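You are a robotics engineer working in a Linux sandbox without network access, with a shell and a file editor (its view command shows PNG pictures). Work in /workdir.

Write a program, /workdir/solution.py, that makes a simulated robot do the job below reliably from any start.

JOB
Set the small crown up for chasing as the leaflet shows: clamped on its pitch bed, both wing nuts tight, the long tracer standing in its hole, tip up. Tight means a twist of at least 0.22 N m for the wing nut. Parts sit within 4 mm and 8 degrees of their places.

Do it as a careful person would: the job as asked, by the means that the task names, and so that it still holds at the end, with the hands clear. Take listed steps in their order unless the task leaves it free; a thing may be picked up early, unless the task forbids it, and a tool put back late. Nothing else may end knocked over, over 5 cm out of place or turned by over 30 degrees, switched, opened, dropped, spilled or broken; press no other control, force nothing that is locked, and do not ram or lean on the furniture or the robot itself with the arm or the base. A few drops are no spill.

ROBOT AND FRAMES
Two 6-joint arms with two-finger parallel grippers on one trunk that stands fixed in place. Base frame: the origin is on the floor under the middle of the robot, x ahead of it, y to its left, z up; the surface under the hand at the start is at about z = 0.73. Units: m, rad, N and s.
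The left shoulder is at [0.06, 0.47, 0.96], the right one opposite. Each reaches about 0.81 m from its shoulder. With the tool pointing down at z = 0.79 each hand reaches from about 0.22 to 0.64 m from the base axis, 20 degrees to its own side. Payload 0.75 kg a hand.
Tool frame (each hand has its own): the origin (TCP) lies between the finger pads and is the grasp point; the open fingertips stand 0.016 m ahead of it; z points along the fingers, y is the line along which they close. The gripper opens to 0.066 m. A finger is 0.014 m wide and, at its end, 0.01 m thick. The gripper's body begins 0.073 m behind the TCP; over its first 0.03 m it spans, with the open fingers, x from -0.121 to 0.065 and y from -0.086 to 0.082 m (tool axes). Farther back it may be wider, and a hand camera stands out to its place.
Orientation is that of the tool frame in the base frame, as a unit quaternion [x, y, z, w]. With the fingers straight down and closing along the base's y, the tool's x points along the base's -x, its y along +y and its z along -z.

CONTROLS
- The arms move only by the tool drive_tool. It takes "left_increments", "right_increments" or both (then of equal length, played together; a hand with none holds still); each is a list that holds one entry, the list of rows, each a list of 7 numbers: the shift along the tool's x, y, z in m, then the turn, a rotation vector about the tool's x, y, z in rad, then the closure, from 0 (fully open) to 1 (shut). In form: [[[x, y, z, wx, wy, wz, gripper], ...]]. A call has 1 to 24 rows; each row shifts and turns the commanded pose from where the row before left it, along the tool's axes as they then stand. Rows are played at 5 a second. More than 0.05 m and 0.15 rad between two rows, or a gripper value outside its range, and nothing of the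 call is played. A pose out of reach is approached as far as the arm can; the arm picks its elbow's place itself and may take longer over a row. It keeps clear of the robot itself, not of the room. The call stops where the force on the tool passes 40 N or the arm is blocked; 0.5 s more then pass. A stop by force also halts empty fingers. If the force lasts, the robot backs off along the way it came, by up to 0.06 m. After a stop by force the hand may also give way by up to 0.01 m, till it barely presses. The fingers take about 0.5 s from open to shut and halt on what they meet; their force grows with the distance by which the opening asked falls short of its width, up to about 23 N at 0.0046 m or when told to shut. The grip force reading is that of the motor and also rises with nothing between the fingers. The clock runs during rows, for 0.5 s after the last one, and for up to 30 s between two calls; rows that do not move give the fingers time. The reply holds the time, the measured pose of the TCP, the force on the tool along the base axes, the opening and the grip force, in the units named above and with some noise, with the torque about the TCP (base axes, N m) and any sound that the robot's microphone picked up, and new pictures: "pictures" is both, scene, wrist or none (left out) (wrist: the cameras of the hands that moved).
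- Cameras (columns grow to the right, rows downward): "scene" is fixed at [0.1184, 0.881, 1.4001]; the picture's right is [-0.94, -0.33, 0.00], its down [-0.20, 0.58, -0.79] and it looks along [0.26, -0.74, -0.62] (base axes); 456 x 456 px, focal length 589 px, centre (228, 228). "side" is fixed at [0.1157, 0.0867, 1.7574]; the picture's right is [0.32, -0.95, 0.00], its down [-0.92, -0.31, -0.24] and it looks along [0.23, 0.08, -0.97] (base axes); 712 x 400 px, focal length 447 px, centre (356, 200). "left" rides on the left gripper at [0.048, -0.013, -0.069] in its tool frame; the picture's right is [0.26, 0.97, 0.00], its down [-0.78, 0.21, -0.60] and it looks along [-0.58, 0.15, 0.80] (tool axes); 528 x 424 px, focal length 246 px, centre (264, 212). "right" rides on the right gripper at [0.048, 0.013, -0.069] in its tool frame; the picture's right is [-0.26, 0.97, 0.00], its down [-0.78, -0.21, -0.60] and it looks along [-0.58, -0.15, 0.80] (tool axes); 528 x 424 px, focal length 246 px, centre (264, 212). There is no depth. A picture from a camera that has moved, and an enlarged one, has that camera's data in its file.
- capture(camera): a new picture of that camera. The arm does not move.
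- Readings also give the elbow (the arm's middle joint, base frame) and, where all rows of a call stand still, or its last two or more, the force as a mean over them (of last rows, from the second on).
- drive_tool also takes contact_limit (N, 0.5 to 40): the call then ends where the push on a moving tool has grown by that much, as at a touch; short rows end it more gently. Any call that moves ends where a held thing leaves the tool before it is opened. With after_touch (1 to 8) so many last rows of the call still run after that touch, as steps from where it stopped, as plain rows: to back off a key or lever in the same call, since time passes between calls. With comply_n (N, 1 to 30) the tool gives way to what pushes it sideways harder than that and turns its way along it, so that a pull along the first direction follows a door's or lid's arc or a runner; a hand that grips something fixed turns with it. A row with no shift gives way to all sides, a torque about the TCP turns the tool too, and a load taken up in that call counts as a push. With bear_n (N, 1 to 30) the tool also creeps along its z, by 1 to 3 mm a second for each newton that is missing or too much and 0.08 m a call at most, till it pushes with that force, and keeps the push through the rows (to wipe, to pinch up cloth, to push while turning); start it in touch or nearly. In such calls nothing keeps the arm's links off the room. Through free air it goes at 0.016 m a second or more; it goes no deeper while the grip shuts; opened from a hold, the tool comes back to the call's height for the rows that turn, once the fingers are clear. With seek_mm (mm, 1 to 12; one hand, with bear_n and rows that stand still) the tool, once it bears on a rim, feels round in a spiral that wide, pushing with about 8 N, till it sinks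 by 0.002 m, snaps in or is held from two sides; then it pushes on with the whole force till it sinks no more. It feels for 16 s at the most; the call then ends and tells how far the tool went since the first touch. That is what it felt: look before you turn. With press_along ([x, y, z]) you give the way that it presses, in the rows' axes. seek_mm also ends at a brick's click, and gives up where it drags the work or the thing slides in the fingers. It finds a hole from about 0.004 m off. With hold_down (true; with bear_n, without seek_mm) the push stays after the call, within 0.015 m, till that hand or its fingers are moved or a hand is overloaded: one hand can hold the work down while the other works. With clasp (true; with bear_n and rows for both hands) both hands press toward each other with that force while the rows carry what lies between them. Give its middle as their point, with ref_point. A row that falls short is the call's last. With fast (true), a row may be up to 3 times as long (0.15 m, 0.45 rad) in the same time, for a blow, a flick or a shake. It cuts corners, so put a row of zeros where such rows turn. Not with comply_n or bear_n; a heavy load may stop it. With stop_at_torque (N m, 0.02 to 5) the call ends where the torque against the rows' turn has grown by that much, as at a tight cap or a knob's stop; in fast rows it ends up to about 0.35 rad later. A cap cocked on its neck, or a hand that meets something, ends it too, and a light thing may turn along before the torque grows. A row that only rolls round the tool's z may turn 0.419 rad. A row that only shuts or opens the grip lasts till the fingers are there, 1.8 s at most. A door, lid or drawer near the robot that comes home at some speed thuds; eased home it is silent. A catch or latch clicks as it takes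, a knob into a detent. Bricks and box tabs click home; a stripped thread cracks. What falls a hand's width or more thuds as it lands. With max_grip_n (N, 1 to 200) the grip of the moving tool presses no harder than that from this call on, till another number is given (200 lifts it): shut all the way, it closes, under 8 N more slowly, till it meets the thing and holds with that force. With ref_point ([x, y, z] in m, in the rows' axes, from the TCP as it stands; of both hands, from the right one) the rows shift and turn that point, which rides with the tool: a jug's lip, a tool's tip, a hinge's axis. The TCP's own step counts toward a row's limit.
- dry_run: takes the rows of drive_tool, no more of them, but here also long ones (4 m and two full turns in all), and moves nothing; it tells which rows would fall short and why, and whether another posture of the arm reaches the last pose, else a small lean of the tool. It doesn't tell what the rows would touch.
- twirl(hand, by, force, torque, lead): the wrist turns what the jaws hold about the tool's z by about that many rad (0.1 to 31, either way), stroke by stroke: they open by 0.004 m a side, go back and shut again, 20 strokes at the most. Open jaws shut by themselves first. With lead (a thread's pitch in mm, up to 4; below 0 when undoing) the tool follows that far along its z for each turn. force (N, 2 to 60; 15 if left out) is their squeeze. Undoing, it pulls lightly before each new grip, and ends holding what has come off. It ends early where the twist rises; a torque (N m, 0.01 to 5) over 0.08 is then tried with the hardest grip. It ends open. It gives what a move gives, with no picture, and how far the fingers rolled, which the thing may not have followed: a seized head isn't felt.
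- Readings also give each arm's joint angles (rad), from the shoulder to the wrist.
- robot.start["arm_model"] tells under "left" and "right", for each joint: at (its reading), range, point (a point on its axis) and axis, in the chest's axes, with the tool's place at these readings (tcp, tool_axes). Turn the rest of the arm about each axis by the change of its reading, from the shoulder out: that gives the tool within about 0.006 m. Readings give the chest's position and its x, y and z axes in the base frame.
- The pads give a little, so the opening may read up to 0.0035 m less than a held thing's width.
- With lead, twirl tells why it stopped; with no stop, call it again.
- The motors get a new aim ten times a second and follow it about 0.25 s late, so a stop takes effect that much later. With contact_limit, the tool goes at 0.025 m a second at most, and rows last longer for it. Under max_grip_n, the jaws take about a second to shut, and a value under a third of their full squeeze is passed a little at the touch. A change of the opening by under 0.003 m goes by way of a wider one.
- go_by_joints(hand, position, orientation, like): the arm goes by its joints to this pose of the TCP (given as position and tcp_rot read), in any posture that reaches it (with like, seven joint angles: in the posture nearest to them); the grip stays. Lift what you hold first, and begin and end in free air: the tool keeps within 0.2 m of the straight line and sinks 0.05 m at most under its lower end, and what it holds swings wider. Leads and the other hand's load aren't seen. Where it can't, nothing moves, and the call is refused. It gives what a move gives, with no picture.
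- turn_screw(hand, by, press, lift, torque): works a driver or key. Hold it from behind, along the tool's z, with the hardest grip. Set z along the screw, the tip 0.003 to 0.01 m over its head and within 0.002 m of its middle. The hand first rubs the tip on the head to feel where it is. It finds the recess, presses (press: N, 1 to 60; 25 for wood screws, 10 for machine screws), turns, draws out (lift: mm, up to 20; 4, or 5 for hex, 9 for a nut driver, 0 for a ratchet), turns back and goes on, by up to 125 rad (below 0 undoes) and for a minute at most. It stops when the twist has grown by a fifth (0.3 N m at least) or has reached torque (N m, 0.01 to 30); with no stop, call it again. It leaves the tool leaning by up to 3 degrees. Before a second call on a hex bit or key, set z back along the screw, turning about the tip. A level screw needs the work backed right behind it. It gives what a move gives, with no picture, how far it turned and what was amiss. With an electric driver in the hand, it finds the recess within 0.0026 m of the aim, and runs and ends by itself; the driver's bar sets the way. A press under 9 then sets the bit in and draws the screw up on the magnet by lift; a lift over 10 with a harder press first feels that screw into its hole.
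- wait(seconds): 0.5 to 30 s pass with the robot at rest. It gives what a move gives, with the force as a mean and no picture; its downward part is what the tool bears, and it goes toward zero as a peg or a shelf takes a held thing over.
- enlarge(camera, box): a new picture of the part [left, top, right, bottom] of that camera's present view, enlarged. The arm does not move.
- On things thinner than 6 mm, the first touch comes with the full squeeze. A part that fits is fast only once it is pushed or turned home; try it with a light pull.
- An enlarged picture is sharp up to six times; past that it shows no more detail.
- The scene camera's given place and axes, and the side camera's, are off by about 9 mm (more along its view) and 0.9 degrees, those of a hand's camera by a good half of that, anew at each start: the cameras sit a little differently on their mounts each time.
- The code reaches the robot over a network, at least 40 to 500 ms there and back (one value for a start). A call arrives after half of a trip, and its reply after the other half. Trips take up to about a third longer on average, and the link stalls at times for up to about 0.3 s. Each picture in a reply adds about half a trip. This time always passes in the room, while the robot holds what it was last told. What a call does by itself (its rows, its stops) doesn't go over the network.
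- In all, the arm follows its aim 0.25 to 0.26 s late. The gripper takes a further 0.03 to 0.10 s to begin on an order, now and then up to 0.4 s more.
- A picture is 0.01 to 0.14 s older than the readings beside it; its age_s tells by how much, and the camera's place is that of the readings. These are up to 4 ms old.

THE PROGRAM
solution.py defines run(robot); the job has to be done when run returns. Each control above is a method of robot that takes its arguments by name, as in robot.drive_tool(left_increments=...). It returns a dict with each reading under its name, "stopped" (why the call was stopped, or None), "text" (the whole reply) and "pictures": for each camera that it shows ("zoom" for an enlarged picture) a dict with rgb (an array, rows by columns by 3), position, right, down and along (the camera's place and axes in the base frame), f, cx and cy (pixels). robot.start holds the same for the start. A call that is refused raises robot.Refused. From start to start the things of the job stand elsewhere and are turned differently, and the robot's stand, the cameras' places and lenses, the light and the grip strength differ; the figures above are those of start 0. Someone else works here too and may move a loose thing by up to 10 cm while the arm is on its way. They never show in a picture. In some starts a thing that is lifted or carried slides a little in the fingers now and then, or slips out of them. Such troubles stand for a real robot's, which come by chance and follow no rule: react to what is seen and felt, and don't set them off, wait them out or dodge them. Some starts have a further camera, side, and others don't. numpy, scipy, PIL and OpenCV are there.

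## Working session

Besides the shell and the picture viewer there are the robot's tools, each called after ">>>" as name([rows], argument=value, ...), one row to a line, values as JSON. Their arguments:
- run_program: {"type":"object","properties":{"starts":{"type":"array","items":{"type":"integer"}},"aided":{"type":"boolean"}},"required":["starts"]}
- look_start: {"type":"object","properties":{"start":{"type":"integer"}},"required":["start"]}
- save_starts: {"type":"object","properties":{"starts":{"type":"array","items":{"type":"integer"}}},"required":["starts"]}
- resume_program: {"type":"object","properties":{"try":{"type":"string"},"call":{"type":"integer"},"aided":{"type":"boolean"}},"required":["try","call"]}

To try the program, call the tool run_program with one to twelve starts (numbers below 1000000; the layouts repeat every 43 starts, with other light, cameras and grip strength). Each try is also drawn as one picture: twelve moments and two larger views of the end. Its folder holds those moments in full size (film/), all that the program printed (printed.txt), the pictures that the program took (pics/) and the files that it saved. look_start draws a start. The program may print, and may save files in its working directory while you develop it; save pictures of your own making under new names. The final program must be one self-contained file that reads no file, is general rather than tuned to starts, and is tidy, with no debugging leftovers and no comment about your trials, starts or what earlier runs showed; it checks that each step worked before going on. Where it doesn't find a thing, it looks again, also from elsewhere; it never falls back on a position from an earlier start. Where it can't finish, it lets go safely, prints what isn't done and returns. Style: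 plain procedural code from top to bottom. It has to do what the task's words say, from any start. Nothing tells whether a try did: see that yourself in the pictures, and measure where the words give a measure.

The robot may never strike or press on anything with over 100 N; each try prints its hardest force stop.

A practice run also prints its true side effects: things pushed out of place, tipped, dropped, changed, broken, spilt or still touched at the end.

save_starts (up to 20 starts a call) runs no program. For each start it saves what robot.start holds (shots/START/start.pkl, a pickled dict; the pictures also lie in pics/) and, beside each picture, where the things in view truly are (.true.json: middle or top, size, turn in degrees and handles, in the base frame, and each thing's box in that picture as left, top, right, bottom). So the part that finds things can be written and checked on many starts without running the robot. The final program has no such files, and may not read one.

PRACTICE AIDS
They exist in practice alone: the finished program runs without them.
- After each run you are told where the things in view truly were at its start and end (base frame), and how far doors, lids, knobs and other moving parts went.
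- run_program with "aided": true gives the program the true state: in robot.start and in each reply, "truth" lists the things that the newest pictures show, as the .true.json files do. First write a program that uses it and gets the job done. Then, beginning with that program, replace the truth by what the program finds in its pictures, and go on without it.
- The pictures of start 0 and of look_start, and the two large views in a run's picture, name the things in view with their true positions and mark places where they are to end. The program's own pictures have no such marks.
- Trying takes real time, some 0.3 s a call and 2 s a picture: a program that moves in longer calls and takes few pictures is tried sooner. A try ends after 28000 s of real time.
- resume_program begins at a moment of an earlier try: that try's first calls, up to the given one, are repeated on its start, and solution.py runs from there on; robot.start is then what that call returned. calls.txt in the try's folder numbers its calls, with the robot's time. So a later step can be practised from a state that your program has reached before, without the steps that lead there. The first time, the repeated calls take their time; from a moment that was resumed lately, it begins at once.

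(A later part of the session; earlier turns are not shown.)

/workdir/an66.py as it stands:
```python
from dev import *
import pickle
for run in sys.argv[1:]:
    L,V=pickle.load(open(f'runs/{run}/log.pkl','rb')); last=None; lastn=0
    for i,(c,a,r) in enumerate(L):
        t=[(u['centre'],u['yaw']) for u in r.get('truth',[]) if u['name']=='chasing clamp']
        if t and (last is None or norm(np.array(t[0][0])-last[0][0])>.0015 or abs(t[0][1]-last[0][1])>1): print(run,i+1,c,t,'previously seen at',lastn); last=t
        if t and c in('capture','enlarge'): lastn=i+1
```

>>> run_program(starts=[1000,1001,1002,1003,1004,1005,1006,1007,1008,1009,1010,1011], aided=true)

```text
start 1000: the program ran to its end; ended at 1154 s after 786 calls; force stops 0; side effects: none; picture: runs/061_start1000/film.png
truly, at the start (base frame, m): pitch bed middle [0.542, 0.361, 0.76], turned -153.0 degrees; small pitch-filled crown middle [0.377, 0.297, 0.78], turned 0.0 degrees; clamp bar middle [0.437, -0.138, 0.761], turned -90.0 degrees; long tracer middle [0.55, -0.233, 0.764], turned -90.0 degrees; wing nut middle [0.394, -0.248, 0.756], turned 141.0 degrees; wing nut middle [0.343, -0.302, 0.756], turned -54.0 degrees; chasing clamp middle [0.417, 0.052, 0.807], turned -90.0 degrees; grey work board middle [0.452, 0.052, 0.747], turned -90.0 degrees
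truly, at the end (base frame, m): pitch bed middle [0.415, 0.075, 0.784], turned -89.0 degrees; small pitch-filled crown middle [0.416, 0.069, 0.815], turned 1.0 degrees; clamp bar middle [0.415, 0.096, 0.852], turned -89.0 degrees; long tracer middle [0.416, -0.035, 0.803], turned -89.0 degrees; wing nut middle [0.483, 0.097, 0.871], turned -25.0 degrees; wing nut middle [0.347, 0.096, 0.871], turned 159.0 degrees; blue name plate middle [0.417, 0.555, 0.766], turned -90.0 degrees; red name plate middle [0.465, 0.555, 0.766], turned -90.0 degrees; yellow name plate middle [0.513, 0.555, 0.766], turned -90.0 degrees; plate block middle [0.465, 0.555, 0.74], turned -90.0 degrees
RESULT OK calls 786 t 1153.5

start 1001: the program ran to its end; ended at 2007 s after 947 calls; force stops 0; side effects: none; picture: runs/061_start1001/film.png
truly, at the start (base frame, m): pitch bed middle [0.512, 0.273, 0.76], turned 14.0 degrees; small pitch-filled crown middle [0.377, 0.297, 0.78], turned 0.0 degrees; clamp bar middle [0.401, -0.187, 0.752], turned -90.0 degrees; long tracer middle [0.55, -0.233, 0.764], turned -90.0 degrees; wing nut middle [0.293, -0.135, 0.756], turned 100.0 degrees; wing nut middle [0.624, -0.131, 0.756], turned -7.0 degrees; chasing clamp middle [0.417, 0.052, 0.807], turned -90.0 degrees; grey work board middle [0.452, 0.052, 0.747], turned -90.0 degrees
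truly, at the end (base frame, m): pitch bed middle [0.417, 0.077, 0.784], turned -90.0 degrees; small pitch-filled crown middle [0.416, 0.073, 0.815], turned 0.0 degrees; clamp bar middle [0.417, 0.098, 0.852], turned 90.0 degrees; long tracer middle [0.417, -0.032, 0.803], turned -89.0 degrees; wing nut middle [0.349, 0.098, 0.871], turned -52.0 degrees; wing nut middle [0.485, 0.098, 0.871], turned -27.0 degrees; blue name plate middle [0.417, 0.555, 0.766], turned -90.0 degrees; red name plate middle [0.465, 0.555, 0.766], turned -90.0 degrees; yellow name plate middle [0.513, 0.555, 0.766], turned -90.0 degrees; plate block middle [0.465, 0.555, 0.74], turned -90.0 degrees
RESULT ['tracer in its hole'] calls 947 t 2006.3

start 1002: the program ran to its end; ended at 1283 s after 763 calls; force stops 0; side effects: none; picture: runs/061_start1002/film.png
truly, at the start (base frame, m): pitch bed middle [0.461, 0.224, 0.76], turned -99.0 degrees; small pitch-filled crown middle [0.377, 0.247, 0.78], turned 0.0 degrees; clamp bar middle [0.553, -0.138, 0.752], turned -7.0 degrees; long tracer middle [0.55, -0.283, 0.764], turned -90.0 degrees; wing nut middle [0.376, -0.147, 0.756], turned 9.0 degrees; wing nut middle [0.609, -0.147, 0.756], turned 89.0 degrees; chasing clamp middle [0.417, 0.002, 0.807], turned -90.0 degrees; grey work board middle [0.452, 0.002, 0.747], turned -90.0 degrees
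truly, at the end (base frame, m): pitch bed middle [0.417, 0.027, 0.784], turned -91.0 degrees; small pitch-filled crown middle [0.418, 0.021, 0.815], turned 0.0 degrees; clamp bar middle [0.418, 0.049, 0.852], turned -90.0 degrees; long tracer middle [0.417, -0.083, 0.803], turned -89.0 degrees; wing nut middle [0.485, 0.048, 0.871], turned -9.0 degrees; wing nut middle [0.349, 0.048, 0.871], turned 85.0 degrees; blue name plate middle [0.417, 0.505, 0.766], turned -90.0 degrees; red name plate middle [0.465, 0.505, 0.766], turned -90.0 degrees; yellow name plate middle [0.513, 0.505, 0.766], turned -90.0 degrees; plate block middle [0.465, 0.505, 0.74], turned -90.0 degrees; blue checked cloth middle [0.503, 0.681, 0.747]; divider middle [0.665, 0.478, 0.768], turned -90.0 degrees
RESULT OK calls 763 t 1282.9

start 1003: the program ran to its end; ended at 1373 s after 796 calls; force stops 0; side effects: none; picture: runs/061_start1003/film.png
truly, at the start (base frame, m): pitch bed middle [0.533, 0.158, 0.76], turned -95.0 degrees; small pitch-filled crown middle [0.327, 0.447, 0.78], turned 0.0 degrees; clamp bar middle [0.41, -0.026, 0.756], turned -94.0 degrees; long tracer middle [0.5, -0.083, 0.764], turned -90.0 degrees; wing nut middle [0.294, -0.052, 0.756], turned -105.0 degrees; wing nut middle [0.323, -0.179, 0.741], turned 26.0 degrees; chasing clamp middle [0.367, 0.202, 0.807], turned -90.0 degrees; grey work board middle [0.402, 0.202, 0.747], turned -90.0 degrees; leaflet middle [0.721, 0.131, 0.863], turned -93.0 degrees
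truly, at the end (base frame, m): pitch bed middle [0.367, 0.227, 0.784], turned -90.0 degrees; small pitch-filled crown middle [0.366, 0.221, 0.815], turned 0.0 degrees; clamp bar middle [0.367, 0.248, 0.852], turned 90.0 degrees; long tracer middle [0.366, 0.118, 0.803], turned 90.0 degrees; wing nut middle [0.435, 0.248, 0.871], turned -23.0 degrees; wing nut middle [0.299, 0.248, 0.871], turned 157.0 degrees; chasing clamp middle [0.367, 0.202, 0.807], turned -90.0 degrees; grey work board middle [0.402, 0.202, 0.747], turned -90.0 degrees; blue name plate middle [0.367, 0.705, 0.766], turned -90.0 degrees; red name plate middle [0.415, 0.705, 0.766], turned -90.0 degrees; yellow name plate middle [0.463, 0.705, 0.766], turned -90.0 degrees; plate block middle [0.415, 0.705, 0.74], turned -90.0 degrees
RESULT OK calls 796 t 1372.8

start 1004: the program ran to its end; ended at 1068 s after 687 calls; force stops 0; side effects: none; picture: runs/061_start1004/film.png
truly, at the start (base frame, m): pitch bed middle [0.462, 0.15, 0.76], turned -86.0 degrees; small pitch-filled crown middle [0.377, 0.197, 0.78], turned 0.0 degrees; clamp bar middle [0.554, -0.156, 0.752], turned -168.0 degrees; long tracer middle [0.55, -0.333, 0.764], turned -90.0 degrees; wing nut middle [0.394, -0.292, 0.756], turned 132.0 degrees; wing nut middle [0.46, -0.302, 0.756], turned 16.0 degrees; chasing clamp middle [0.417, -0.048, 0.807], turned -90.0 degrees; grey work board middle [0.452, -0.048, 0.747], turned -90.0 degrees; leaflet middle [0.774, -0.107, 0.863], turned -92.0 degrees
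truly, at the end (base frame, m): pitch bed middle [0.418, -0.024, 0.784], turned -90.0 degrees; small pitch-filled crown middle [0.419, -0.03, 0.815], turned -1.0 degrees; clamp bar middle [0.418, -0.002, 0.852], turned 90.0 degrees; long tracer middle [0.417, -0.133, 0.803], turned -89.0 degrees; wing nut middle [0.349, -0.002, 0.871], turned 153.0 degrees; wing nut middle [0.485, -0.002, 0.871], turned -69.0 degrees; blue name plate middle [0.417, 0.455, 0.766], turned -90.0 degrees; red name plate middle [0.465, 0.455, 0.766], turned -90.0 degrees; yellow name plate middle [0.513, 0.455, 0.766], turned -90.0 degrees; plate block middle [0.465, 0.455, 0.74], turned -90.0 degrees; divider middle [0.665, 0.428, 0.768], turned -90.0 degrees; divider middle [0.665, 0.472, 0.768], turned -90.0 degrees
RESULT OK calls 687 t 1068.1

start 1005: the program ran to its end; ended at 1558 s after 779 calls; force stops 0; side effects: none; picture: runs/061_start1005/film.png
truly, at the start (base frame, m): pitch bed middle [0.632, 0.382, 0.76], turned 123.0 degrees; small pitch-filled crown middle [0.427, 0.347, 0.78], turned 0.0 degrees; clamp bar middle [0.487, -0.088, 0.761], turned -90.0 degrees; long tracer middle [0.6, -0.183, 0.764], turned -90.0 degrees; wing nut middle [0.484, -0.198, 0.756], turned -110.0 degrees; wing nut middle [0.556, -0.253, 0.756], turned -90.0 degrees; chasing clamp middle [0.467, 0.102, 0.807], turned -90.0 degrees; grey work board middle [0.502, 0.102, 0.747], turned -90.0 degrees
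truly, at the end (base frame, m): pitch bed middle [0.467, 0.128, 0.784], turned -90.0 degrees; small pitch-filled crown middle [0.467, 0.122, 0.815], turned 1.0 degrees; clamp bar middle [0.467, 0.149, 0.852], turned 90.0 degrees; long tracer middle [0.467, 0.017, 0.803], turned -89.0 degrees; wing nut middle [0.535, 0.148, 0.871], turned -180.0 degrees; wing nut middle [0.399, 0.148, 0.871], turned -21.0 degrees; blue name plate middle [0.467, 0.605, 0.766], turned -90.0 degrees; red name plate middle [0.515, 0.605, 0.766], turned -90.0 degrees; plate block middle [0.515, 0.605, 0.74], turned -90.0 degrees; yellow name plate middle [0.563, 0.605, 0.766], turned -90.0 degrees
RESULT OK calls 779 t 1557.7

start 1006: the program ran to its end; ended at 1121 s after 729 calls; force stops 0; side effects: none; picture: runs/061_start1006/film.png
truly, at the start (base frame, m): pitch bed middle [0.536, 0.261, 0.76], turned 130.0 degrees; small pitch-filled crown middle [0.327, 0.247, 0.78], turned 0.0 degrees; clamp bar middle [0.477, -0.355, 0.752], turned -89.0 degrees; long tracer middle [0.5, -0.283, 0.764], turned -90.0 degrees; wing nut middle [0.552, -0.107, 0.756], turned 130.0 degrees; wing nut middle [0.312, -0.223, 0.756], turned -131.0 degrees; chasing clamp middle [0.367, 0.002, 0.807], turned -90.0 degrees; grey work board middle [0.402, 0.002, 0.747], turned -90.0 degrees; leaflet middle [0.705, -0.071, 0.863], turned -89.0 degrees
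truly, at the end (base frame, m): pitch bed middle [0.367, 0.027, 0.784], turned -90.0 degrees; small pitch-filled crown middle [0.367, 0.023, 0.815], turned 0.0 degrees; clamp bar middle [0.367, 0.048, 0.852], turned -90.0 degrees; long tracer middle [0.368, -0.083, 0.803], turned 0.0 degrees; wing nut middle [0.435, 0.048, 0.871], turned 102.0 degrees; wing nut middle [0.299, 0.048, 0.871], turned 7.0 degrees; blue name plate middle [0.367, 0.505, 0.766], turned -90.0 degrees; plate block middle [0.415, 0.505, 0.74], turned -90.0 degrees; blue checked cloth middle [0.454, 0.681, 0.747]; slotted block middle [0.615, 0.5, 0.74], turned -90.0 degrees
RESULT OK calls 729 t 1120.9

start 1007: the program ran to its end; ended at 1218 s after 778 calls; force stops 0; side effects: none; picture: runs/061_start1007/film.png
truly, at the start (base frame, m): pitch bed middle [0.513, 0.147, 0.76], turned 97.0 degrees; small pitch-filled crown middle [0.377, 0.197, 0.78], turned 0.0 degrees; clamp bar middle [0.521, -0.257, 0.752], turned 125.0 degrees; long tracer middle [0.55, -0.333, 0.764], turned -90.0 degrees; wing nut middle [0.364, -0.295, 0.756], turned 152.0 degrees; wing nut middle [0.386, -0.447, 0.738], turned -3.0 degrees; chasing clamp middle [0.417, -0.048, 0.807], turned -90.0 degrees; grey work board middle [0.452, -0.048, 0.747], turned -90.0 degrees; leaflet middle [0.767, -0.025, 0.863], turned -86.0 degrees
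truly, at the end (base frame, m): pitch bed middle [0.417, -0.023, 0.784], turned -90.0 degrees; small pitch-filled crown middle [0.417, -0.029, 0.815], turned 0.0 degrees; clamp bar middle [0.418, -0.001, 0.852], turned 90.0 degrees; long tracer middle [0.417, -0.133, 0.803], turned -88.0 degrees; wing nut middle [0.485, -0.002, 0.871], turned -117.0 degrees; wing nut middle [0.349, -0.002, 0.871], turned 155.0 degrees; blue name plate middle [0.417, 0.455, 0.766], turned -90.0 degrees; red name plate middle [0.465, 0.455, 0.766], turned -90.0 degrees; yellow name plate middle [0.513, 0.455, 0.766], turned -90.0 degrees; plate block middle [0.465, 0.455, 0.74], turned -90.0 degrees; blue checked cloth middle [0.504, 0.631, 0.747]; divider middle [0.665, 0.428, 0.768], turned -90.0 degrees
RESULT OK calls 778 t 1218.3

start 1008: the program ran to its end; ended at 1273 s after 852 calls; force stops 0; side effects: none; picture: runs/061_start1008/film.png
truly, at the start (base frame, m): pitch bed middle [0.522, 0.246, 0.76], turned 41.0 degrees; small pitch-filled crown middle [0.327, 0.247, 0.78], turned 0.0 degrees; clamp bar middle [0.367, -0.263, 0.756], turned 141.0 degrees; long tracer middle [0.5, -0.283, 0.764], turned -90.0 degrees; wing nut middle [0.506, -0.159, 0.756], turned 81.0 degrees; wing nut middle [0.373, -0.387, 0.738], turned 35.0 degrees; chasing clamp middle [0.367, 0.002, 0.807], turned -90.0 degrees; grey work board middle [0.402, 0.002, 0.747], turned -90.0 degrees; leaflet middle [0.714, -0.048, 0.863], turned -90.0 degrees
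truly, at the end (base frame, m): pitch bed middle [0.367, 0.027, 0.784], turned -90.0 degrees; small pitch-filled crown middle [0.367, 0.021, 0.815], turned 0.0 degrees; clamp bar middle [0.367, 0.048, 0.852], turned 90.0 degrees; long tracer middle [0.367, -0.083, 0.803], turned -89.0 degrees; wing nut middle [0.435, 0.048, 0.871], turned 89.0 degrees; wing nut middle [0.299, 0.048, 0.871], turned 104.0 degrees; blue name plate middle [0.367, 0.505, 0.766], turned -90.0 degrees; red name plate middle [0.415, 0.505, 0.766], turned -90.0 degrees; yellow name plate middle [0.463, 0.505, 0.766], turned -90.0 degrees; plate block middle [0.415, 0.505, 0.74], turned -90.0 degrees; divider middle [0.615, 0.478, 0.768], turned -90.0 degrees; blue checked cloth middle [0.454, 0.681, 0.747]; divider middle [0.615, 0.522, 0.768], turned -90.0 degrees; slotted block middle [0.615, 0.5, 0.74], turned -90.0 degrees
RESULT OK calls 852 t 1272.5

start 1009: the program ran to its end; ended at 1388 s after 742 calls; force stops 0; side effects: none; picture: runs/061_start1009/film.png
truly, at the start (base frame, m): pitch bed middle [0.581, 0.412, 0.76], turned 108.0 degrees; small pitch-filled crown middle [0.427, 0.347, 0.78], turned 0.0 degrees; clamp bar middle [0.456, -0.248, 0.752], turned 93.0 degrees; long tracer middle [0.6, -0.183, 0.764], turned -90.0 degrees; wing nut middle [0.609, -0.222, 0.756], turned -1.0 degrees; wing nut middle [0.357, -0.123, 0.756], turned 169.0 degrees; chasing clamp middle [0.467, 0.102, 0.807], turned -90.0 degrees; grey work board middle [0.502, 0.102, 0.747], turned -90.0 degrees
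truly, at the end (base frame, m): pitch bed middle [0.468, 0.126, 0.784], turned -90.0 degrees; small pitch-filled crown middle [0.468, 0.12, 0.815], turned -1.0 degrees; clamp bar middle [0.468, 0.148, 0.852], turned 90.0 degrees; long tracer middle [0.467, 0.017, 0.803], turned -89.0 degrees; wing nut middle [0.4, 0.148, 0.871], turned -21.0 degrees; wing nut middle [0.536, 0.148, 0.871], turned 134.0 degrees; blue name plate middle [0.467, 0.605, 0.766], turned -90.0 degrees; red name plate middle [0.515, 0.605, 0.766], turned -90.0 degrees; plate block middle [0.515, 0.605, 0.74], turned -90.0 degrees; yellow name plate middle [0.563, 0.605, 0.766], turned -90.0 degrees
RESULT OK calls 742 t 1387.3

start 1010: the program ran to its end; ended at 1081 s after 689 calls; force stops 0; side effects: none; picture: runs/061_start1010/film.png
truly, at the start (base frame, m): pitch bed middle [0.427, 0.264, 0.76], turned 111.0 degrees; small pitch-filled crown middle [0.327, 0.247, 0.78], turned 0.0 degrees; clamp bar middle [0.407, -0.232, 0.752], turned -87.0 degrees; long tracer middle [0.5, -0.283, 0.764], turned -90.0 degrees; wing nut middle [0.529, -0.117, 0.756], turned -113.0 degrees; wing nut middle [0.491, -0.064, 0.756], turned 172.0 degrees; chasing clamp middle [0.367, 0.002, 0.807], turned -90.0 degrees; grey work board middle [0.402, 0.002, 0.747], turned -90.0 degrees; leaflet middle [0.718, 0.028, 0.863], turned -88.0 degrees
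truly, at the end (base frame, m): pitch bed middle [0.367, 0.027, 0.784], turned -90.0 degrees; small pitch-filled crown middle [0.367, 0.022, 0.815], turned 2.0 degrees; clamp bar middle [0.368, 0.048, 0.852], turned -90.0 degrees; long tracer middle [0.367, -0.083, 0.803], turned -88.0 degrees; wing nut middle [0.299, 0.048, 0.871], turned -83.0 degrees; wing nut middle [0.435, 0.048, 0.871], turned -148.0 degrees; blue name plate middle [0.367, 0.505, 0.766], turned -90.0 degrees; red name plate middle [0.415, 0.505, 0.766], turned -90.0 degrees; yellow name plate middle [0.463, 0.505, 0.766], turned -90.0 degrees; plate block middle [0.415, 0.505, 0.74], turned -90.0 degrees; divider middle [0.615, 0.478, 0.768], turned -90.0 degrees; blue checked cloth middle [0.453, 0.681, 0.747]; divider middle [0.615, 0.522, 0.768], turned -90.0 degrees; slotted block middle [0.615, 0.5, 0.74], turned -90.0 degrees
RESULT OK calls 689 t 1081.3

start 1011: the program ran to its end; ended at 1357 s after 733 calls; force stops 0; side effects: none; picture: runs/061_start1011/film.png
truly, at the start (base frame, m): pitch bed middle [0.553, 0.235, 0.76], turned 90.0 degrees; small pitch-filled crown middle [0.377, 0.297, 0.78], turned 0.0 degrees; clamp bar middle [0.376, -0.29, 0.752], turned 91.0 degrees; long tracer middle [0.55, -0.233, 0.764], turned -90.0 degrees; wing nut middle [0.41, -0.101, 0.756], turned -165.0 degrees; wing nut middle [0.544, -0.28, 0.756], turned -50.0 degrees; chasing clamp middle [0.417, 0.052, 0.807], turned -90.0 degrees; grey work board middle [0.452, 0.052, 0.747], turned -90.0 degrees; leaflet middle [0.767, 0.024, 0.863], turned -92.0 degrees
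truly, at the end (base frame, m): pitch bed middle [0.417, 0.077, 0.784], turned -90.0 degrees; small pitch-filled crown middle [0.417, 0.071, 0.815], turned 1.0 degrees; clamp bar middle [0.417, 0.098, 0.852], turned 90.0 degrees; long tracer middle [0.417, -0.033, 0.803], turned -90.0 degrees; wing nut middle [0.485, 0.098, 0.871], turned -174.0 degrees; wing nut middle [0.349, 0.098, 0.871], turned -108.0 degrees; blue name plate middle [0.417, 0.555, 0.766], turned -90.0 degrees; red name plate middle [0.465, 0.555, 0.766], turned -90.0 degrees; yellow name plate middle [0.513, 0.555, 0.766], turned -90.0 degrees; plate block middle [0.465, 0.555, 0.74], turned -90.0 degrees
RESULT OK calls 733 t 1356.9
```

```bash
cd /workdir; sed -n '/TIGHTEN wing nut 2\|TIGHTEN nut2/,$p' runs/061_start1001/dev.txt | cut -c1-200 | head -90; echo; tail -12 runs/061_start1006/dev.txt | cut -c1-200
```

```text
#689   lower 8 [-0.5 -0.2  0. ] [-0.1  0.   0.2] F [-4.0, -3.3, 3.8]
#694   held True s0.41 moved [ 0.8  0.4 -3.4] [ 0.5 -0.  -0.1] gap 0.009 at [ -91.9 -210.2   49.8] [89.5  0.8 60. ] T[ 2.2 -0.3  0.8] y-120.0 t90
#697   sight right True [-0.4  0.  -0.2 -1.1  0.7  0.5]
#699   held True s0.42 moved [-0.2 -0.8  1. ] [-0.2  0.7  1.5] gap 0.009 at [ -1.9 -85.  103.7] [ -0.7  -1.1 178.6] T[ 0.1 -0.   0.9] y0.0 t0
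#710    wiggle sank 7.3 [-2.6, 0.3, 0.5]
#718   lower 18 [0.1 1.6 1.6] [ 0.1 -0.  -0.5] F [-1.6, -2.5, 5.1]
#721   held True s0.39 moved [ 0.5  0.6 -1.3] [ 0.2 -1.9 -0.7] gap 0.0091 at [  0.7 -84.1  60.2] [   1.8    0.4 -179.9] T[ 0.7 -1.1  1.4] y0.0 t2
#725  confirm tracer FAIL s0.20 moved [ 9.4  0.5 -0.1] [ 0.1 -0.8 11.4] T[  1 -85  58] y0.0 t0
#728  confirm tracer True s0.51 moved [ 0.9  0.1 -0.2] [-0.2 -0.1  0.1] T[-0.1  0.1  0.3] y0.0 t0
#728 SEAT tracer right t 1116.3
CK tracer call 728
RESULT OK calls 729 t 1120.9
```

```bash
cd /workdir; cat rep.sh; ./rep.sh 061 14 170; cat vw.py
```

```text
#!/bin/bash
# rep.sh NNN: unusual lines of each try of this run
cd /workdir; for r in runs/$1_*; do echo == $r $(tail -1 $r/dev.txt | cut -c1-100); grep -E "FAIL|LOST|BACK|MOVED|DRAG|None|NONE|force|blocked|Error" $r/dev.txt | cut -c1-${3:-170} | head -${2:-10}; done; python3 an66.py $(cd runs; ls $1_*/log.pkl | xargs -n1 dirname) | grep -v " 1 go_by"
== runs/061_start1000 RESULT OK calls 786 t 1153.5
== runs/061_start1001 RESULT ['tracer in its hole'] calls 947 t 2006.3
#767  confirm tracer FAIL s0.22 moved [-1.   3.4 -3.6] [-1.9 -0.3  1.6] T[  0 -84  58] y-89.0 t0
#767  TAKE FAILED tracer 0.0298
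#829  study tracer s0.15 NONE [98. 65.  5.] T[  0 -84  58] y-89.0 t0
#832  study tracer s0.28 NONE [ 98. -22.   5.] T[  0 -84  58] y-89.0 t0
#833  study tracer s0.24 NONE [98. 29.  5.] T[  0 -84  58] y-89.0 t0
#869  study tracer s0.07 NONE [ 41. -52.   5.] T[  0 -84  58] y-89.0 t0
#872  study tracer s0.00 NONE [ 5. 62.  5.] T[  0 -84  58] y-89.0 t0
#877  study tracer s0.13 NONE [ 26. -10.   5.] T[  0 -84  58] y-89.0 t0
#880  study tracer s0.13 NONE [-7. 56.  5.] T[  0 -84  58] y-89.0 t0
#880  study tracer s0.00 NONE [  5. 104.   5.] T[  0 -84  58] y-89.0 t0
#883  study tracer s0.15 NONE [  8. -37.   5.] T[  0 -84  58] y-89.0 t0
#886  study tracer s0.24 NONE [101.  71.   5.] T[  0 -84  58] y-89.0 t0
#888  study tracer s0.22 NONE [98.  5.  5.] T[  0 -84  58] y-89.0 t0
#888  study tracer s0.26 NONE [98. 65.  5.] T[  0 -84  58] y-89.0 t0
== runs/061_start1002 RESULT OK calls 763 t 1282.9
#178  confirm nut FAIL s0.02 moved [ 0.6 12.8  0.1] [-0.1  0.1 -1.9] T[ -92 -201   11] y-17.0 t0
#178  TAKE FAILED nut 0.057
#228   LOST nut [-59. -53.  15.]
#228  TAKE FAILED nut 0.0001
#464  TRAVEL FAILED right [-68.1  40.4 189.2] [ -0.9 -19.4  89.5] [ 1.03  0.66  1.03  0.13  1.12 -0.59] 
#464   LOST other nut [147. -85.  15.]
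== runs/061_start1003 RESULT OK calls 796 t 1372.8
#66  confirm bed FAIL s0.23 moved [12.7 -8.1 -3.1] [-5.6  6.7  2. ] T[ 179 -127   15] y-94.0 t0
#66  TAKE FAILED bed 0.0659
#113   LOST bed [ 60. 211.  15.]
#113  TAKE FAILED bed 0.0002
== runs/061_start1004 RESULT OK calls 687 t 1068.1
== runs/061_start1005 RESULT OK calls 779 t 1557.7
#46  study bed s0.49 NONE [164. 278.  15.] T[165 280  15] y123.0 t0
#67  confirm bed FAIL s0.05 moved [-1.7  5.4 -0. ] [ 0.  -0.   5.2] T[ 77 241  15] y116.0 t0
#67  TAKE FAILED bed 0.0656
#70  study bed s0.50 NONE [ 71. 251.  15.] T[ 77 241  15] y116.0 t0
== runs/061_start1006 RESULT OK calls 729 t 1120.9
#65  confirm bed FAIL s0.08 moved [ 1.  -7.5 -0.1] [0.2 0.1 3. ] T[135 192  15] y133.0 t0
#65  TAKE FAILED bed 0.0659
#68  study bed s0.79 NONE [128. 200.  15.] T[135 192  15] y133.0 t0
#649   held FAIL s0.32 moved [0. 0. 0.] [0. 0. 0.] gap 0.0089 at [ -93.2 -209.7   47.7] [89.   0.9 59.7] T[-0.1  1.2 -0.3] y-120.0 t90
#649  put_down BACK
#653   held FAIL s0.28 moved [0. 0. 0.] [0. 0. 0.] gap 0.0089 at [ -93.1 -209.8   50.2] [89.3  0.8 60. ] T[-0.9  0.1 -0.8] y-120.0 t90
#725  confirm tracer FAIL s0.20 moved [ 9.4  0.5 -0.1] [ 0.1 -0.8 11.4] T[  1 -85  58] y0.0 t0
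== runs/061_start1007 RESULT OK calls 778 t 1218.3
== runs/061_start1008 RESULT OK calls 852 t 1272.5
#78  TRAVEL FAILED left [ -0.1 163.   98.7] [-0.  -8.4 90. ] [ 0.79  0.49  1.61 -0.04  1.17  2.43] 
#78   LOST bed [ 50. 177.  15.]
#847   held FAIL s0.33 moved [0. 0. 0.] [0. 0. 0.] gap 0.0089 at [ -0.3 -84.9  60.8] [ 0.5 -0.2  0.8] T[-0.3  1.1  3. ] y-89.0 t0
== runs/061_start1009 RESULT OK calls 742 t 1387.3
== runs/061_start1010 RESULT OK calls 689 t 1081.3
== runs/061_start1011 RESULT OK calls 733 t 1356.9
061_start1000 675 drive_tool [([0.415, 0.051, 0.807], -89.0)] previously seen at 638
"""vw.py run n [n ...]: the views taken at these calls, with the fit drawn (plain view before a zoom too)"""
from dev import *
L,V=load(sys.argv[1]); ims=[];lab=[]
for n in map(int,sys.argv[2:]):
    k=max(i for i,v in enumerate(V) if v['n']<=n); v=V[k]
    for u in ([V[k-1]] if v['f']>300 else [])+[v]:
        w=revive(u); f=v.get('fit')
        w['rgb']=255*(np.clip(w['rgb'],0,255)/255)**.7
        ims.append(cv2.resize(overlay(w,[(KINDS[f[0]]['shape'],f[1])] if f and f[1] is not None else []),(528,424))); lab.append('%d %s'%(u['n'],v.get('tags','')))
mont(ims,4 if len(ims)>6 else 3 if len(ims)!=4 else 2,'pics/m.png',.75 if len(ims)>6 else 1,labels=lab)
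```

```bash
cd /workdir; grep -n "" runs/061_start1001/dev.txt | sed -n '/#7[0-9][0-9] /,$p' | cut -c1-190 | head -70; sed -n '/^#6[3-9][0-9] /p' runs/061_start1006/dev.txt | cut -c1-190
```

```text
127:#713   lower 13 [0.7 0.3 3.4] [ 0.3 -0.2 -0.1] F [4.6, 3.7, 4.6]
128:#715 plan tracer ('right', 'g45 w9 l55>35', '[  0.  -85.   58.3] [0. 0. 0.]', True, 7.0) 3.3s
129:#719  confirm tracer True s0.64 moved [-0.9 -1.7  1.2] [-0.1  0.5  0.2] T[-0.1  0.3  0.7] y91.0 t90
130:#726   lower 6 [ 0.   0.  -1.2] [ 0.1 -0.5  0.7] F [-4.1, -7.0, 3.4]
131:#731   held True s0.52 moved [-0.  -0.1  1.2] [ 0.6 -0.6  0.6] gap 0.0089 at [  -0.5 -102.8   78.7] [-70.1  89.6 109.3] T[ 0.3 -0.8 -0.3] y90.0 t90
132:#734   sight right True [-0.1  0.2 -0.  -0.4  0.1 -0.2]
133:#736   held True s0.39 moved [ 0.2  0.4 -0.4] [-0.9 -0.   0.1] gap 0.0089 at [ -1.3 -86.5 101.3] [-1.1  0.4 -0.7] T[-0.3 -0.5 -0.5] y-90.0 t1
134:#754   lower 17 [1.4 0.5 1.3] [ 0.4 -0.2  0.2] F [-3.5, -1.5, 7.9]
135:#757   held True s0.41 moved [-0.1  0.1  0.2] [-0.1  0.1 -0.6] gap 0.0089 at [  1.3 -84.9  58.3] [-0.  -0.2  0.6] T[ 0.3 -0.9  0.5] y-89.0 t0
136:#761  confirm tracer True s0.50 moved [-0.2 -2.9  5.2] [ 2.  -0.1 -0. ] T[-0.2 -3.9  5.7] y-89.0 t0
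137:#763  check_clamp False [([0.417, 0.052, 0.807], -90.0)]
138:#763 plan tracer ('left', 'g44 w9 l35>35', '[  0.  -85.   58.3] [0. 0. 0.]', True, 5.3) 0.0s
139:#767  confirm tracer FAIL s0.22 moved [-1.   3.4 -3.6] [-1.9 -0.3  1.6] T[  0 -84  58] y-89.0 t0
140:#767  TAKE FAILED tracer 0.0298
141:#829  study tracer s0.15 NONE [98. 65.  5.] T[  0 -84  58] y-89.0 t0
142:#832  study tracer s0.28 NONE [ 98. -22.   5.] T[  0 -84  58] y-89.0 t0
143:#833  study tracer s0.24 NONE [98. 29.  5.] T[  0 -84  58] y-89.0 t0
144:#869  study tracer s0.07 NONE [ 41. -52.   5.] T[  0 -84  58] y-89.0 t0
145:#872  study tracer s0.00 NONE [ 5. 62.  5.] T[  0 -84  58] y-89.0 t0
146:#877  study tracer s0.13 NONE [ 26. -10.   5.] T[  0 -84  58] y-89.0 t0
147:#880  study tracer s0.13 NONE [-7. 56.  5.] T[  0 -84  58] y-89.0 t0
148:#880  study tracer s0.00 NONE [  5. 104.   5.] T[  0 -84  58] y-89.0 t0
149:#883  study tracer s0.15 NONE [  8. -37.   5.] T[  0 -84  58] y-89.0 t0
150:#886  study tracer s0.24 NONE [101.  71.   5.] T[  0 -84  58] y-89.0 t0
151:#888  study tracer s0.22 NONE [98.  5.  5.] T[  0 -84  58] y-89.0 t0
152:#888  study tracer s0.26 NONE [98. 65.  5.] T[  0 -84  58] y-89.0 t0
153:#890  study tracer s0.17 NONE [101.  20.   5.] T[  0 -84  58] y-89.0 t0
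154:#929  study tracer s0.23 NONE [ 203. -124.    5.] T[  0 -84  58] y-89.0 t0
155:#931  study tracer s0.26 NONE [ 98. -70.   5.] T[  0 -84  58] y-89.0 t0
156:#933  study tracer s0.25 NONE [ 203. -109.    5.] T[  0 -84  58] y-89.0 t0
157:#934  study tracer s0.36 NONE [101. -43.   5.] T[  0 -84  58] y-89.0 t0
158:#940  study tracer s0.42 NONE [98. 77.  5.] T[  0 -84  58] y-89.0 t0
159:#942  study tracer s0.27 NONE [98. -4.  5.] T[  0 -84  58] y-89.0 t0
160:#943  study tracer s0.23 NONE [98. 65.  5.] T[  0 -84  58] y-89.0 t0
161:#946 SEAT tracer FAILED t 2001.9
162:CK tracer call 946
163:RESULT ['tracer in its hole'] calls 947 t 2006.3
#630   lower 8 [-0.5 -0.7  0.4] [-0.4  0.7 -0.3] F [-3.9, -4.2, 5.3]
#632 plan tracer ('right', 'g129 w9 l50>40', '[  0.  -85.   58.3] [  0.   0. 180.]', True, 7.0) 3.6s
#636  confirm tracer True s0.56 moved [-3.9  1.1 -0.4] [-1.2 -0.  -0.1] T[ 0.3  1.  -0.5] y-120.0 t90
#644   lower 7 [-1.4 -0.6 -0.4] [ 0.2  0.1 -0.2] F [-4.6, -2.7, 4.6]
#649   held FAIL s0.32 moved [0. 0. 0.] [0. 0. 0.] gap 0.0089 at [ -93.2 -209.7   47.7] [89.   0.9 59.7] T[-0.1  1.2 -0.3] y-120.0 t90
#649  put_down BACK
#653   held FAIL s0.28 moved [0. 0. 0.] [0. 0. 0.] gap 0.0089 at [ -93.1 -209.8   50.2] [89.3  0.8 60. ] T[-0.9  0.1 -0.8] y-120.0 t90
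#675   lower 22 [-0.2  0.3  1.4] [ 0.6  0.4 -0.1] F [-3.2, -1.3, 7.1]
#677 plan tracer ('right', 'g127 w9 l44>45', '[  0.  -85.   58.3] [  0.   0. 180.]', True, 7.6) 3.3s
#680  confirm tracer True s0.62 moved [ 0.   0.1 -0.4] [-0.2  0.  -0. ] T[ 0.3  1.  -0.9] y-120.0 t90
#689   lower 8 [-0.5 -0.2  0. ] [-0.1  0.   0.2] F [-4.0, -3.3, 3.8]
#694   held True s0.41 moved [ 0.8  0.4 -3.4] [ 0.5 -0.  -0.1] gap 0.009 at [ -91.9 -210.2   49.8] [89.5  0.8 60. ] T[ 2.2 -0.3  0.8] y-120.0 t90
#697   sight right True [-0.4  0.  -0.2 -1.1  0.7  0.5]
#699   held True s0.42 moved [-0.2 -0.8  1. ] [-0.2  0.7  1.5] gap 0.009 at [ -1.9 -85.  103.7] [ -0.7  -1.1 178.6] T[ 0.1 -0.   0.9] y0.0 t0
```

```bash
cd /workdir; python3 vw.py 061_start1006 649 699 725 728; cp pics/m.png pics/m1.png; python3 vw.py 061_start1001 736 757 761 767; cat src/y_job.py src/z_main.py src/c_fit.py; grep -n -A8 "^TRACER" src/b_things.py
```

```text
# ---------------------------------------------------------------- the job

GOALS = {'bed': [shift(0, 0.0245, 0.0237)], 'crown': [shift(0, 0.0198, 0.0702) @ spin(2, 90 * DEG) @ LYING],
         'bar': turns(shift(0, 0.046, 0.103), 2), 'tracer': turns(shift(0, -0.085, 0.0583), 2)}
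STEPS = ['bed in the pocket', 'crown on the bed', 'bar over the studs', 'first wing nut tight',
         'second wing nut tight', 'both wing nuts tried again', 'tracer in its hole']


def get_ready(start):
    """Finds the clamp, learns the arms' errors and looks for the loose parts; tells whether the work can begin."""
    set_up_arms(start)
    PLACES['bench'] = np.eye(4)
    THINGS.clear()
    for name in ('bed', 'crown', 'bar', 'nut', 'other nut', 'tracer'):
        new_thing(name, name.split()[-1])
    if not find_base(start) or not all(calibrate(hand) for hand in HANDS):
        print('The clamp was not seen well enough.')
        return False
    find(list(THINGS.values()))
    return True


def do_steps(to_do):
    """Takes the leaflet's steps in their order, and strikes each off the list once it has been checked."""
    for name in ('bed', 'crown', 'bar'):
        if seat(THINGS[name], GOALS[name]) is None:
            return
        to_do.pop(0)
    fastened = []
    for stud in np.array(STUDS[::-1]) * MM:
        fastened.append(fasten(stud))
        if fastened[-1] is None:
            return
        to_do.pop(0)
    if not retighten(*fastened[0]):
        return
    to_do.pop(0)
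    if seat(THINGS['tracer'], GOALS['tracer']):
        to_do.pop(0)


def leave():
    """Lays down what the hands still hold and takes them out of the way."""
    for hand in HANDS:
        if still_held(hand):
            put_down(hand)
    for hand in HANDS:
        park(hand)


def run(robot):
    ROBOT['robot'] = robot
    to_do = list(STEPS)
    try:
        if get_ready(robot.start):
            do_steps(to_do)
    except robot.Refused as refusal:
        print(f'A call was refused: {refusal}')
    try:
        leave()
    except robot.Refused as refusal:
        to_do.append(f'hands clear ({refusal})')
    print(f'Not done: {", ".join(to_do)}.' if to_do else 'The crown is set up for chasing.')


# ---------------------------------------------------------------- fitting shapes to pictures

def project(view, points):
    local = apply(inv(view['camera']), points)
    depth = np.maximum(local[..., 2:], 0.001)
    return local[..., :2] / depth * view['f'] + view['centre']


def sample(image, pixels):
    pixels = pixels.astype(np.float32)
    return cv2.remap(image, pixels[..., 0], pixels[..., 1], cv2.INTER_LINEAR, borderMode=cv2.BORDER_REPLICATE)


def make_view(picture, camera):
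    """A picture made ready for fitting: its brightness and two colour differences, and the camera's pose."""
    rgb = cv2.GaussianBlur(picture['rgb'].astype(np.float32), (0, 0), 0.7)
    mix = np.float32([[0.33, 0.33, 0.33], [1.2, -1.2, 0], [0.6, 0.6, -1.2]])
    return dict(rgb=rgb, tones=rgb @ mix.T, f=picture['f'], camera=camera, hiding=[],
                centre=np.array([picture['cx'], picture['cy']]) - 0.5)


def in_sight(view, points, border=2):
    """Which of the points lie in the picture with nothing known in front of them."""
    pixels = project(view, points)
    seen = ((pixels > border) & (pixels < np.array(view['rgb'].shape[1::-1]) - border - 1)).all(1)
    for shape, pose in view['hiding']:
        seen[seen] = ~behind(points[seen], view['camera'][:3, 3], shape, pose, 0.0006)
    return seen


def edge_points(view, shape, pose, spacing=4):
    """The shape's visible edge points, their pixels, their normals there, and how a nudge moves them along these."""
    camera = view['camera']
    points, across = outline(shape, pose, camera[:3, 3], spacing / view['f'])
    seen = in_sight(view, points)
    points, across = points[seen], across[seen]
    flat = across @ camera[:3, :2]
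    scale = view['f'] / ((points - camera[:3, 3]) @ camera[:3, 2]) / norm(flat)
    slopes = np.c_[across, np.cross(points - pose[:3, 3], across)] * scale[:, None]
    return project(view, points), unit(flat), slopes


def edge_peaks(view, pixels, normals, reach):
    """The places and strengths of the picture's edges within reach (px) across each edge point."""
    steps = np.arange(-reach - 1, reach + 1.1, 0.5)
    profile = sample(view['tones'], pixels[:, None] + normals[:, None] * steps[:, None])
    change = norm(profile[:, 2:] - profile[:, :-2])
    before, here, after = change[:, :-2], change[:, 1:-1], change[:, 2:]
    peak = (here >= before) & (here > after)
    places = steps[2:-2] + peak * 0.25 * (before - after) / np.minimum(before - 2 * here + after, -1e-6)
    return places, peak * here ** 2 / (here ** 2 + 8 ** 2)


def fit(view, shape, pose, spread, reaches):
    """Moves the shape, within the covariance `spread`, onto the edges in the view.

    Returns its pose, the share of its visible edges that were found (overall, and in the worst direction), and what
    the picture tells of the pose (information).
    """
    prior, total = np.linalg.inv(spread), np.zeros(6)
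    for reach in reaches:
        pixels, normals, slopes = edge_points(view, shape, pose)
        if len(pixels) < 12:
            return pose, (0.0, 0.0), np.zeros((6, 6))
        places, strengths = edge_peaks(view, pixels, normals, reach)
        step = np.zeros(6)
        for width in np.geomspace(reach / 2, max(reach / 6, 0.6), 7):
            weights = strengths * np.exp(-0.5 * ((places - (slopes @ step)[:, None]) / width) ** 2)
            support = weights.sum(1)
            offsets = (weights * places).sum(1) / (support + 1e-9)
            support = support / (support + 0.15)
            weighted = slopes.T * support / (8 * width ** 2)
            step = np.linalg.solve(weighted @ slopes + prior, weighted @ offsets - prior @ total)
        pose, total = nudged(pose, step), total + step
    shares = np.linalg.solve(normals.T @ normals + 0.5 * np.eye(2), normals.T * support @ normals)
    return pose, (support.mean(), np.linalg.eigvals(shares).real.min()), weighted @ slopes


def best_slide(view, shape, pose, reach):
    """The slide of the shape's outline over the picture, up to `reach` px, that meets most edges, and its score."""
    if 'edges' not in view:
        dx, dy = (cv2.Sobel(view['tones'], -1, *order) / 8 for order in ((1, 0), (0, 1)))
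        change = np.stack([norm(dx * np.cos(a) + dy * np.sin(a)) for a in np.arange(8) * np.pi / 8])
        aligned = (change / (change.max(0) + 1e-6)) ** 4 * change ** 2 / (change ** 2 + 8 ** 2)
        view['edges'] = np.pad([cv2.GaussianBlur(layer, (0, 0), 1.0) for layer in aligned],
                               ((0, 0), (80, 80), (80, 80)), constant_values=0.1)
    pixels, normals, _ = edge_points(view, shape, pose)
    if len(pixels) < 8:
        return np.zeros(2), 0.0
    layers = np.round(np.arctan2(normals[:, 1], normals[:, 0]) / np.pi * 8).astype(int) % 8
    votes = sum(view['edges'][layer, v - reach:v + reach + 1, u - reach:u + reach + 1]
                for layer, (u, v) in zip(layers, np.round(pixels).astype(int) + 80)) / len(pixels)
    v, u = np.unravel_index(votes.argmax(), votes.shape)
    return np.array([u - reach, v - reach]), votes.max()
24:TRACER = [block((-4.9, 4.9), (-4.9, 4.9), (-47.3, 26)),
25-          solid(oblong((-4.9, 4.9), (-4.9, 4.9), 26) + oblong((-0.4, 0.4), (-4.6, 4.6), 47.7))]
26-BOARD_X, BOARD_Y, TABLE_Z = (-150, 220), (-370, 370), -15
27-STANDS = [block((x - 5, x + 5), (-210, -170), (0, 12)) for x in (-25, 65)]
28-STANDS += [block((x - 4, x + 4), (-307, -263), (0, 18)) for x in (107, 152)]
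29-STANDS += [block((-75, -5), (y - 5, y + 5), (0, 20)) for y in (228.5, 279)]
30-
31-FINGER = [[(x, y, z) for z, xs, ys in sections for x in xs for y in ys] for sections in (
32-    ((16, (-1.3, 8.7), (0, 1.4)), (-28, (-19, 16), (3, 21))),
```

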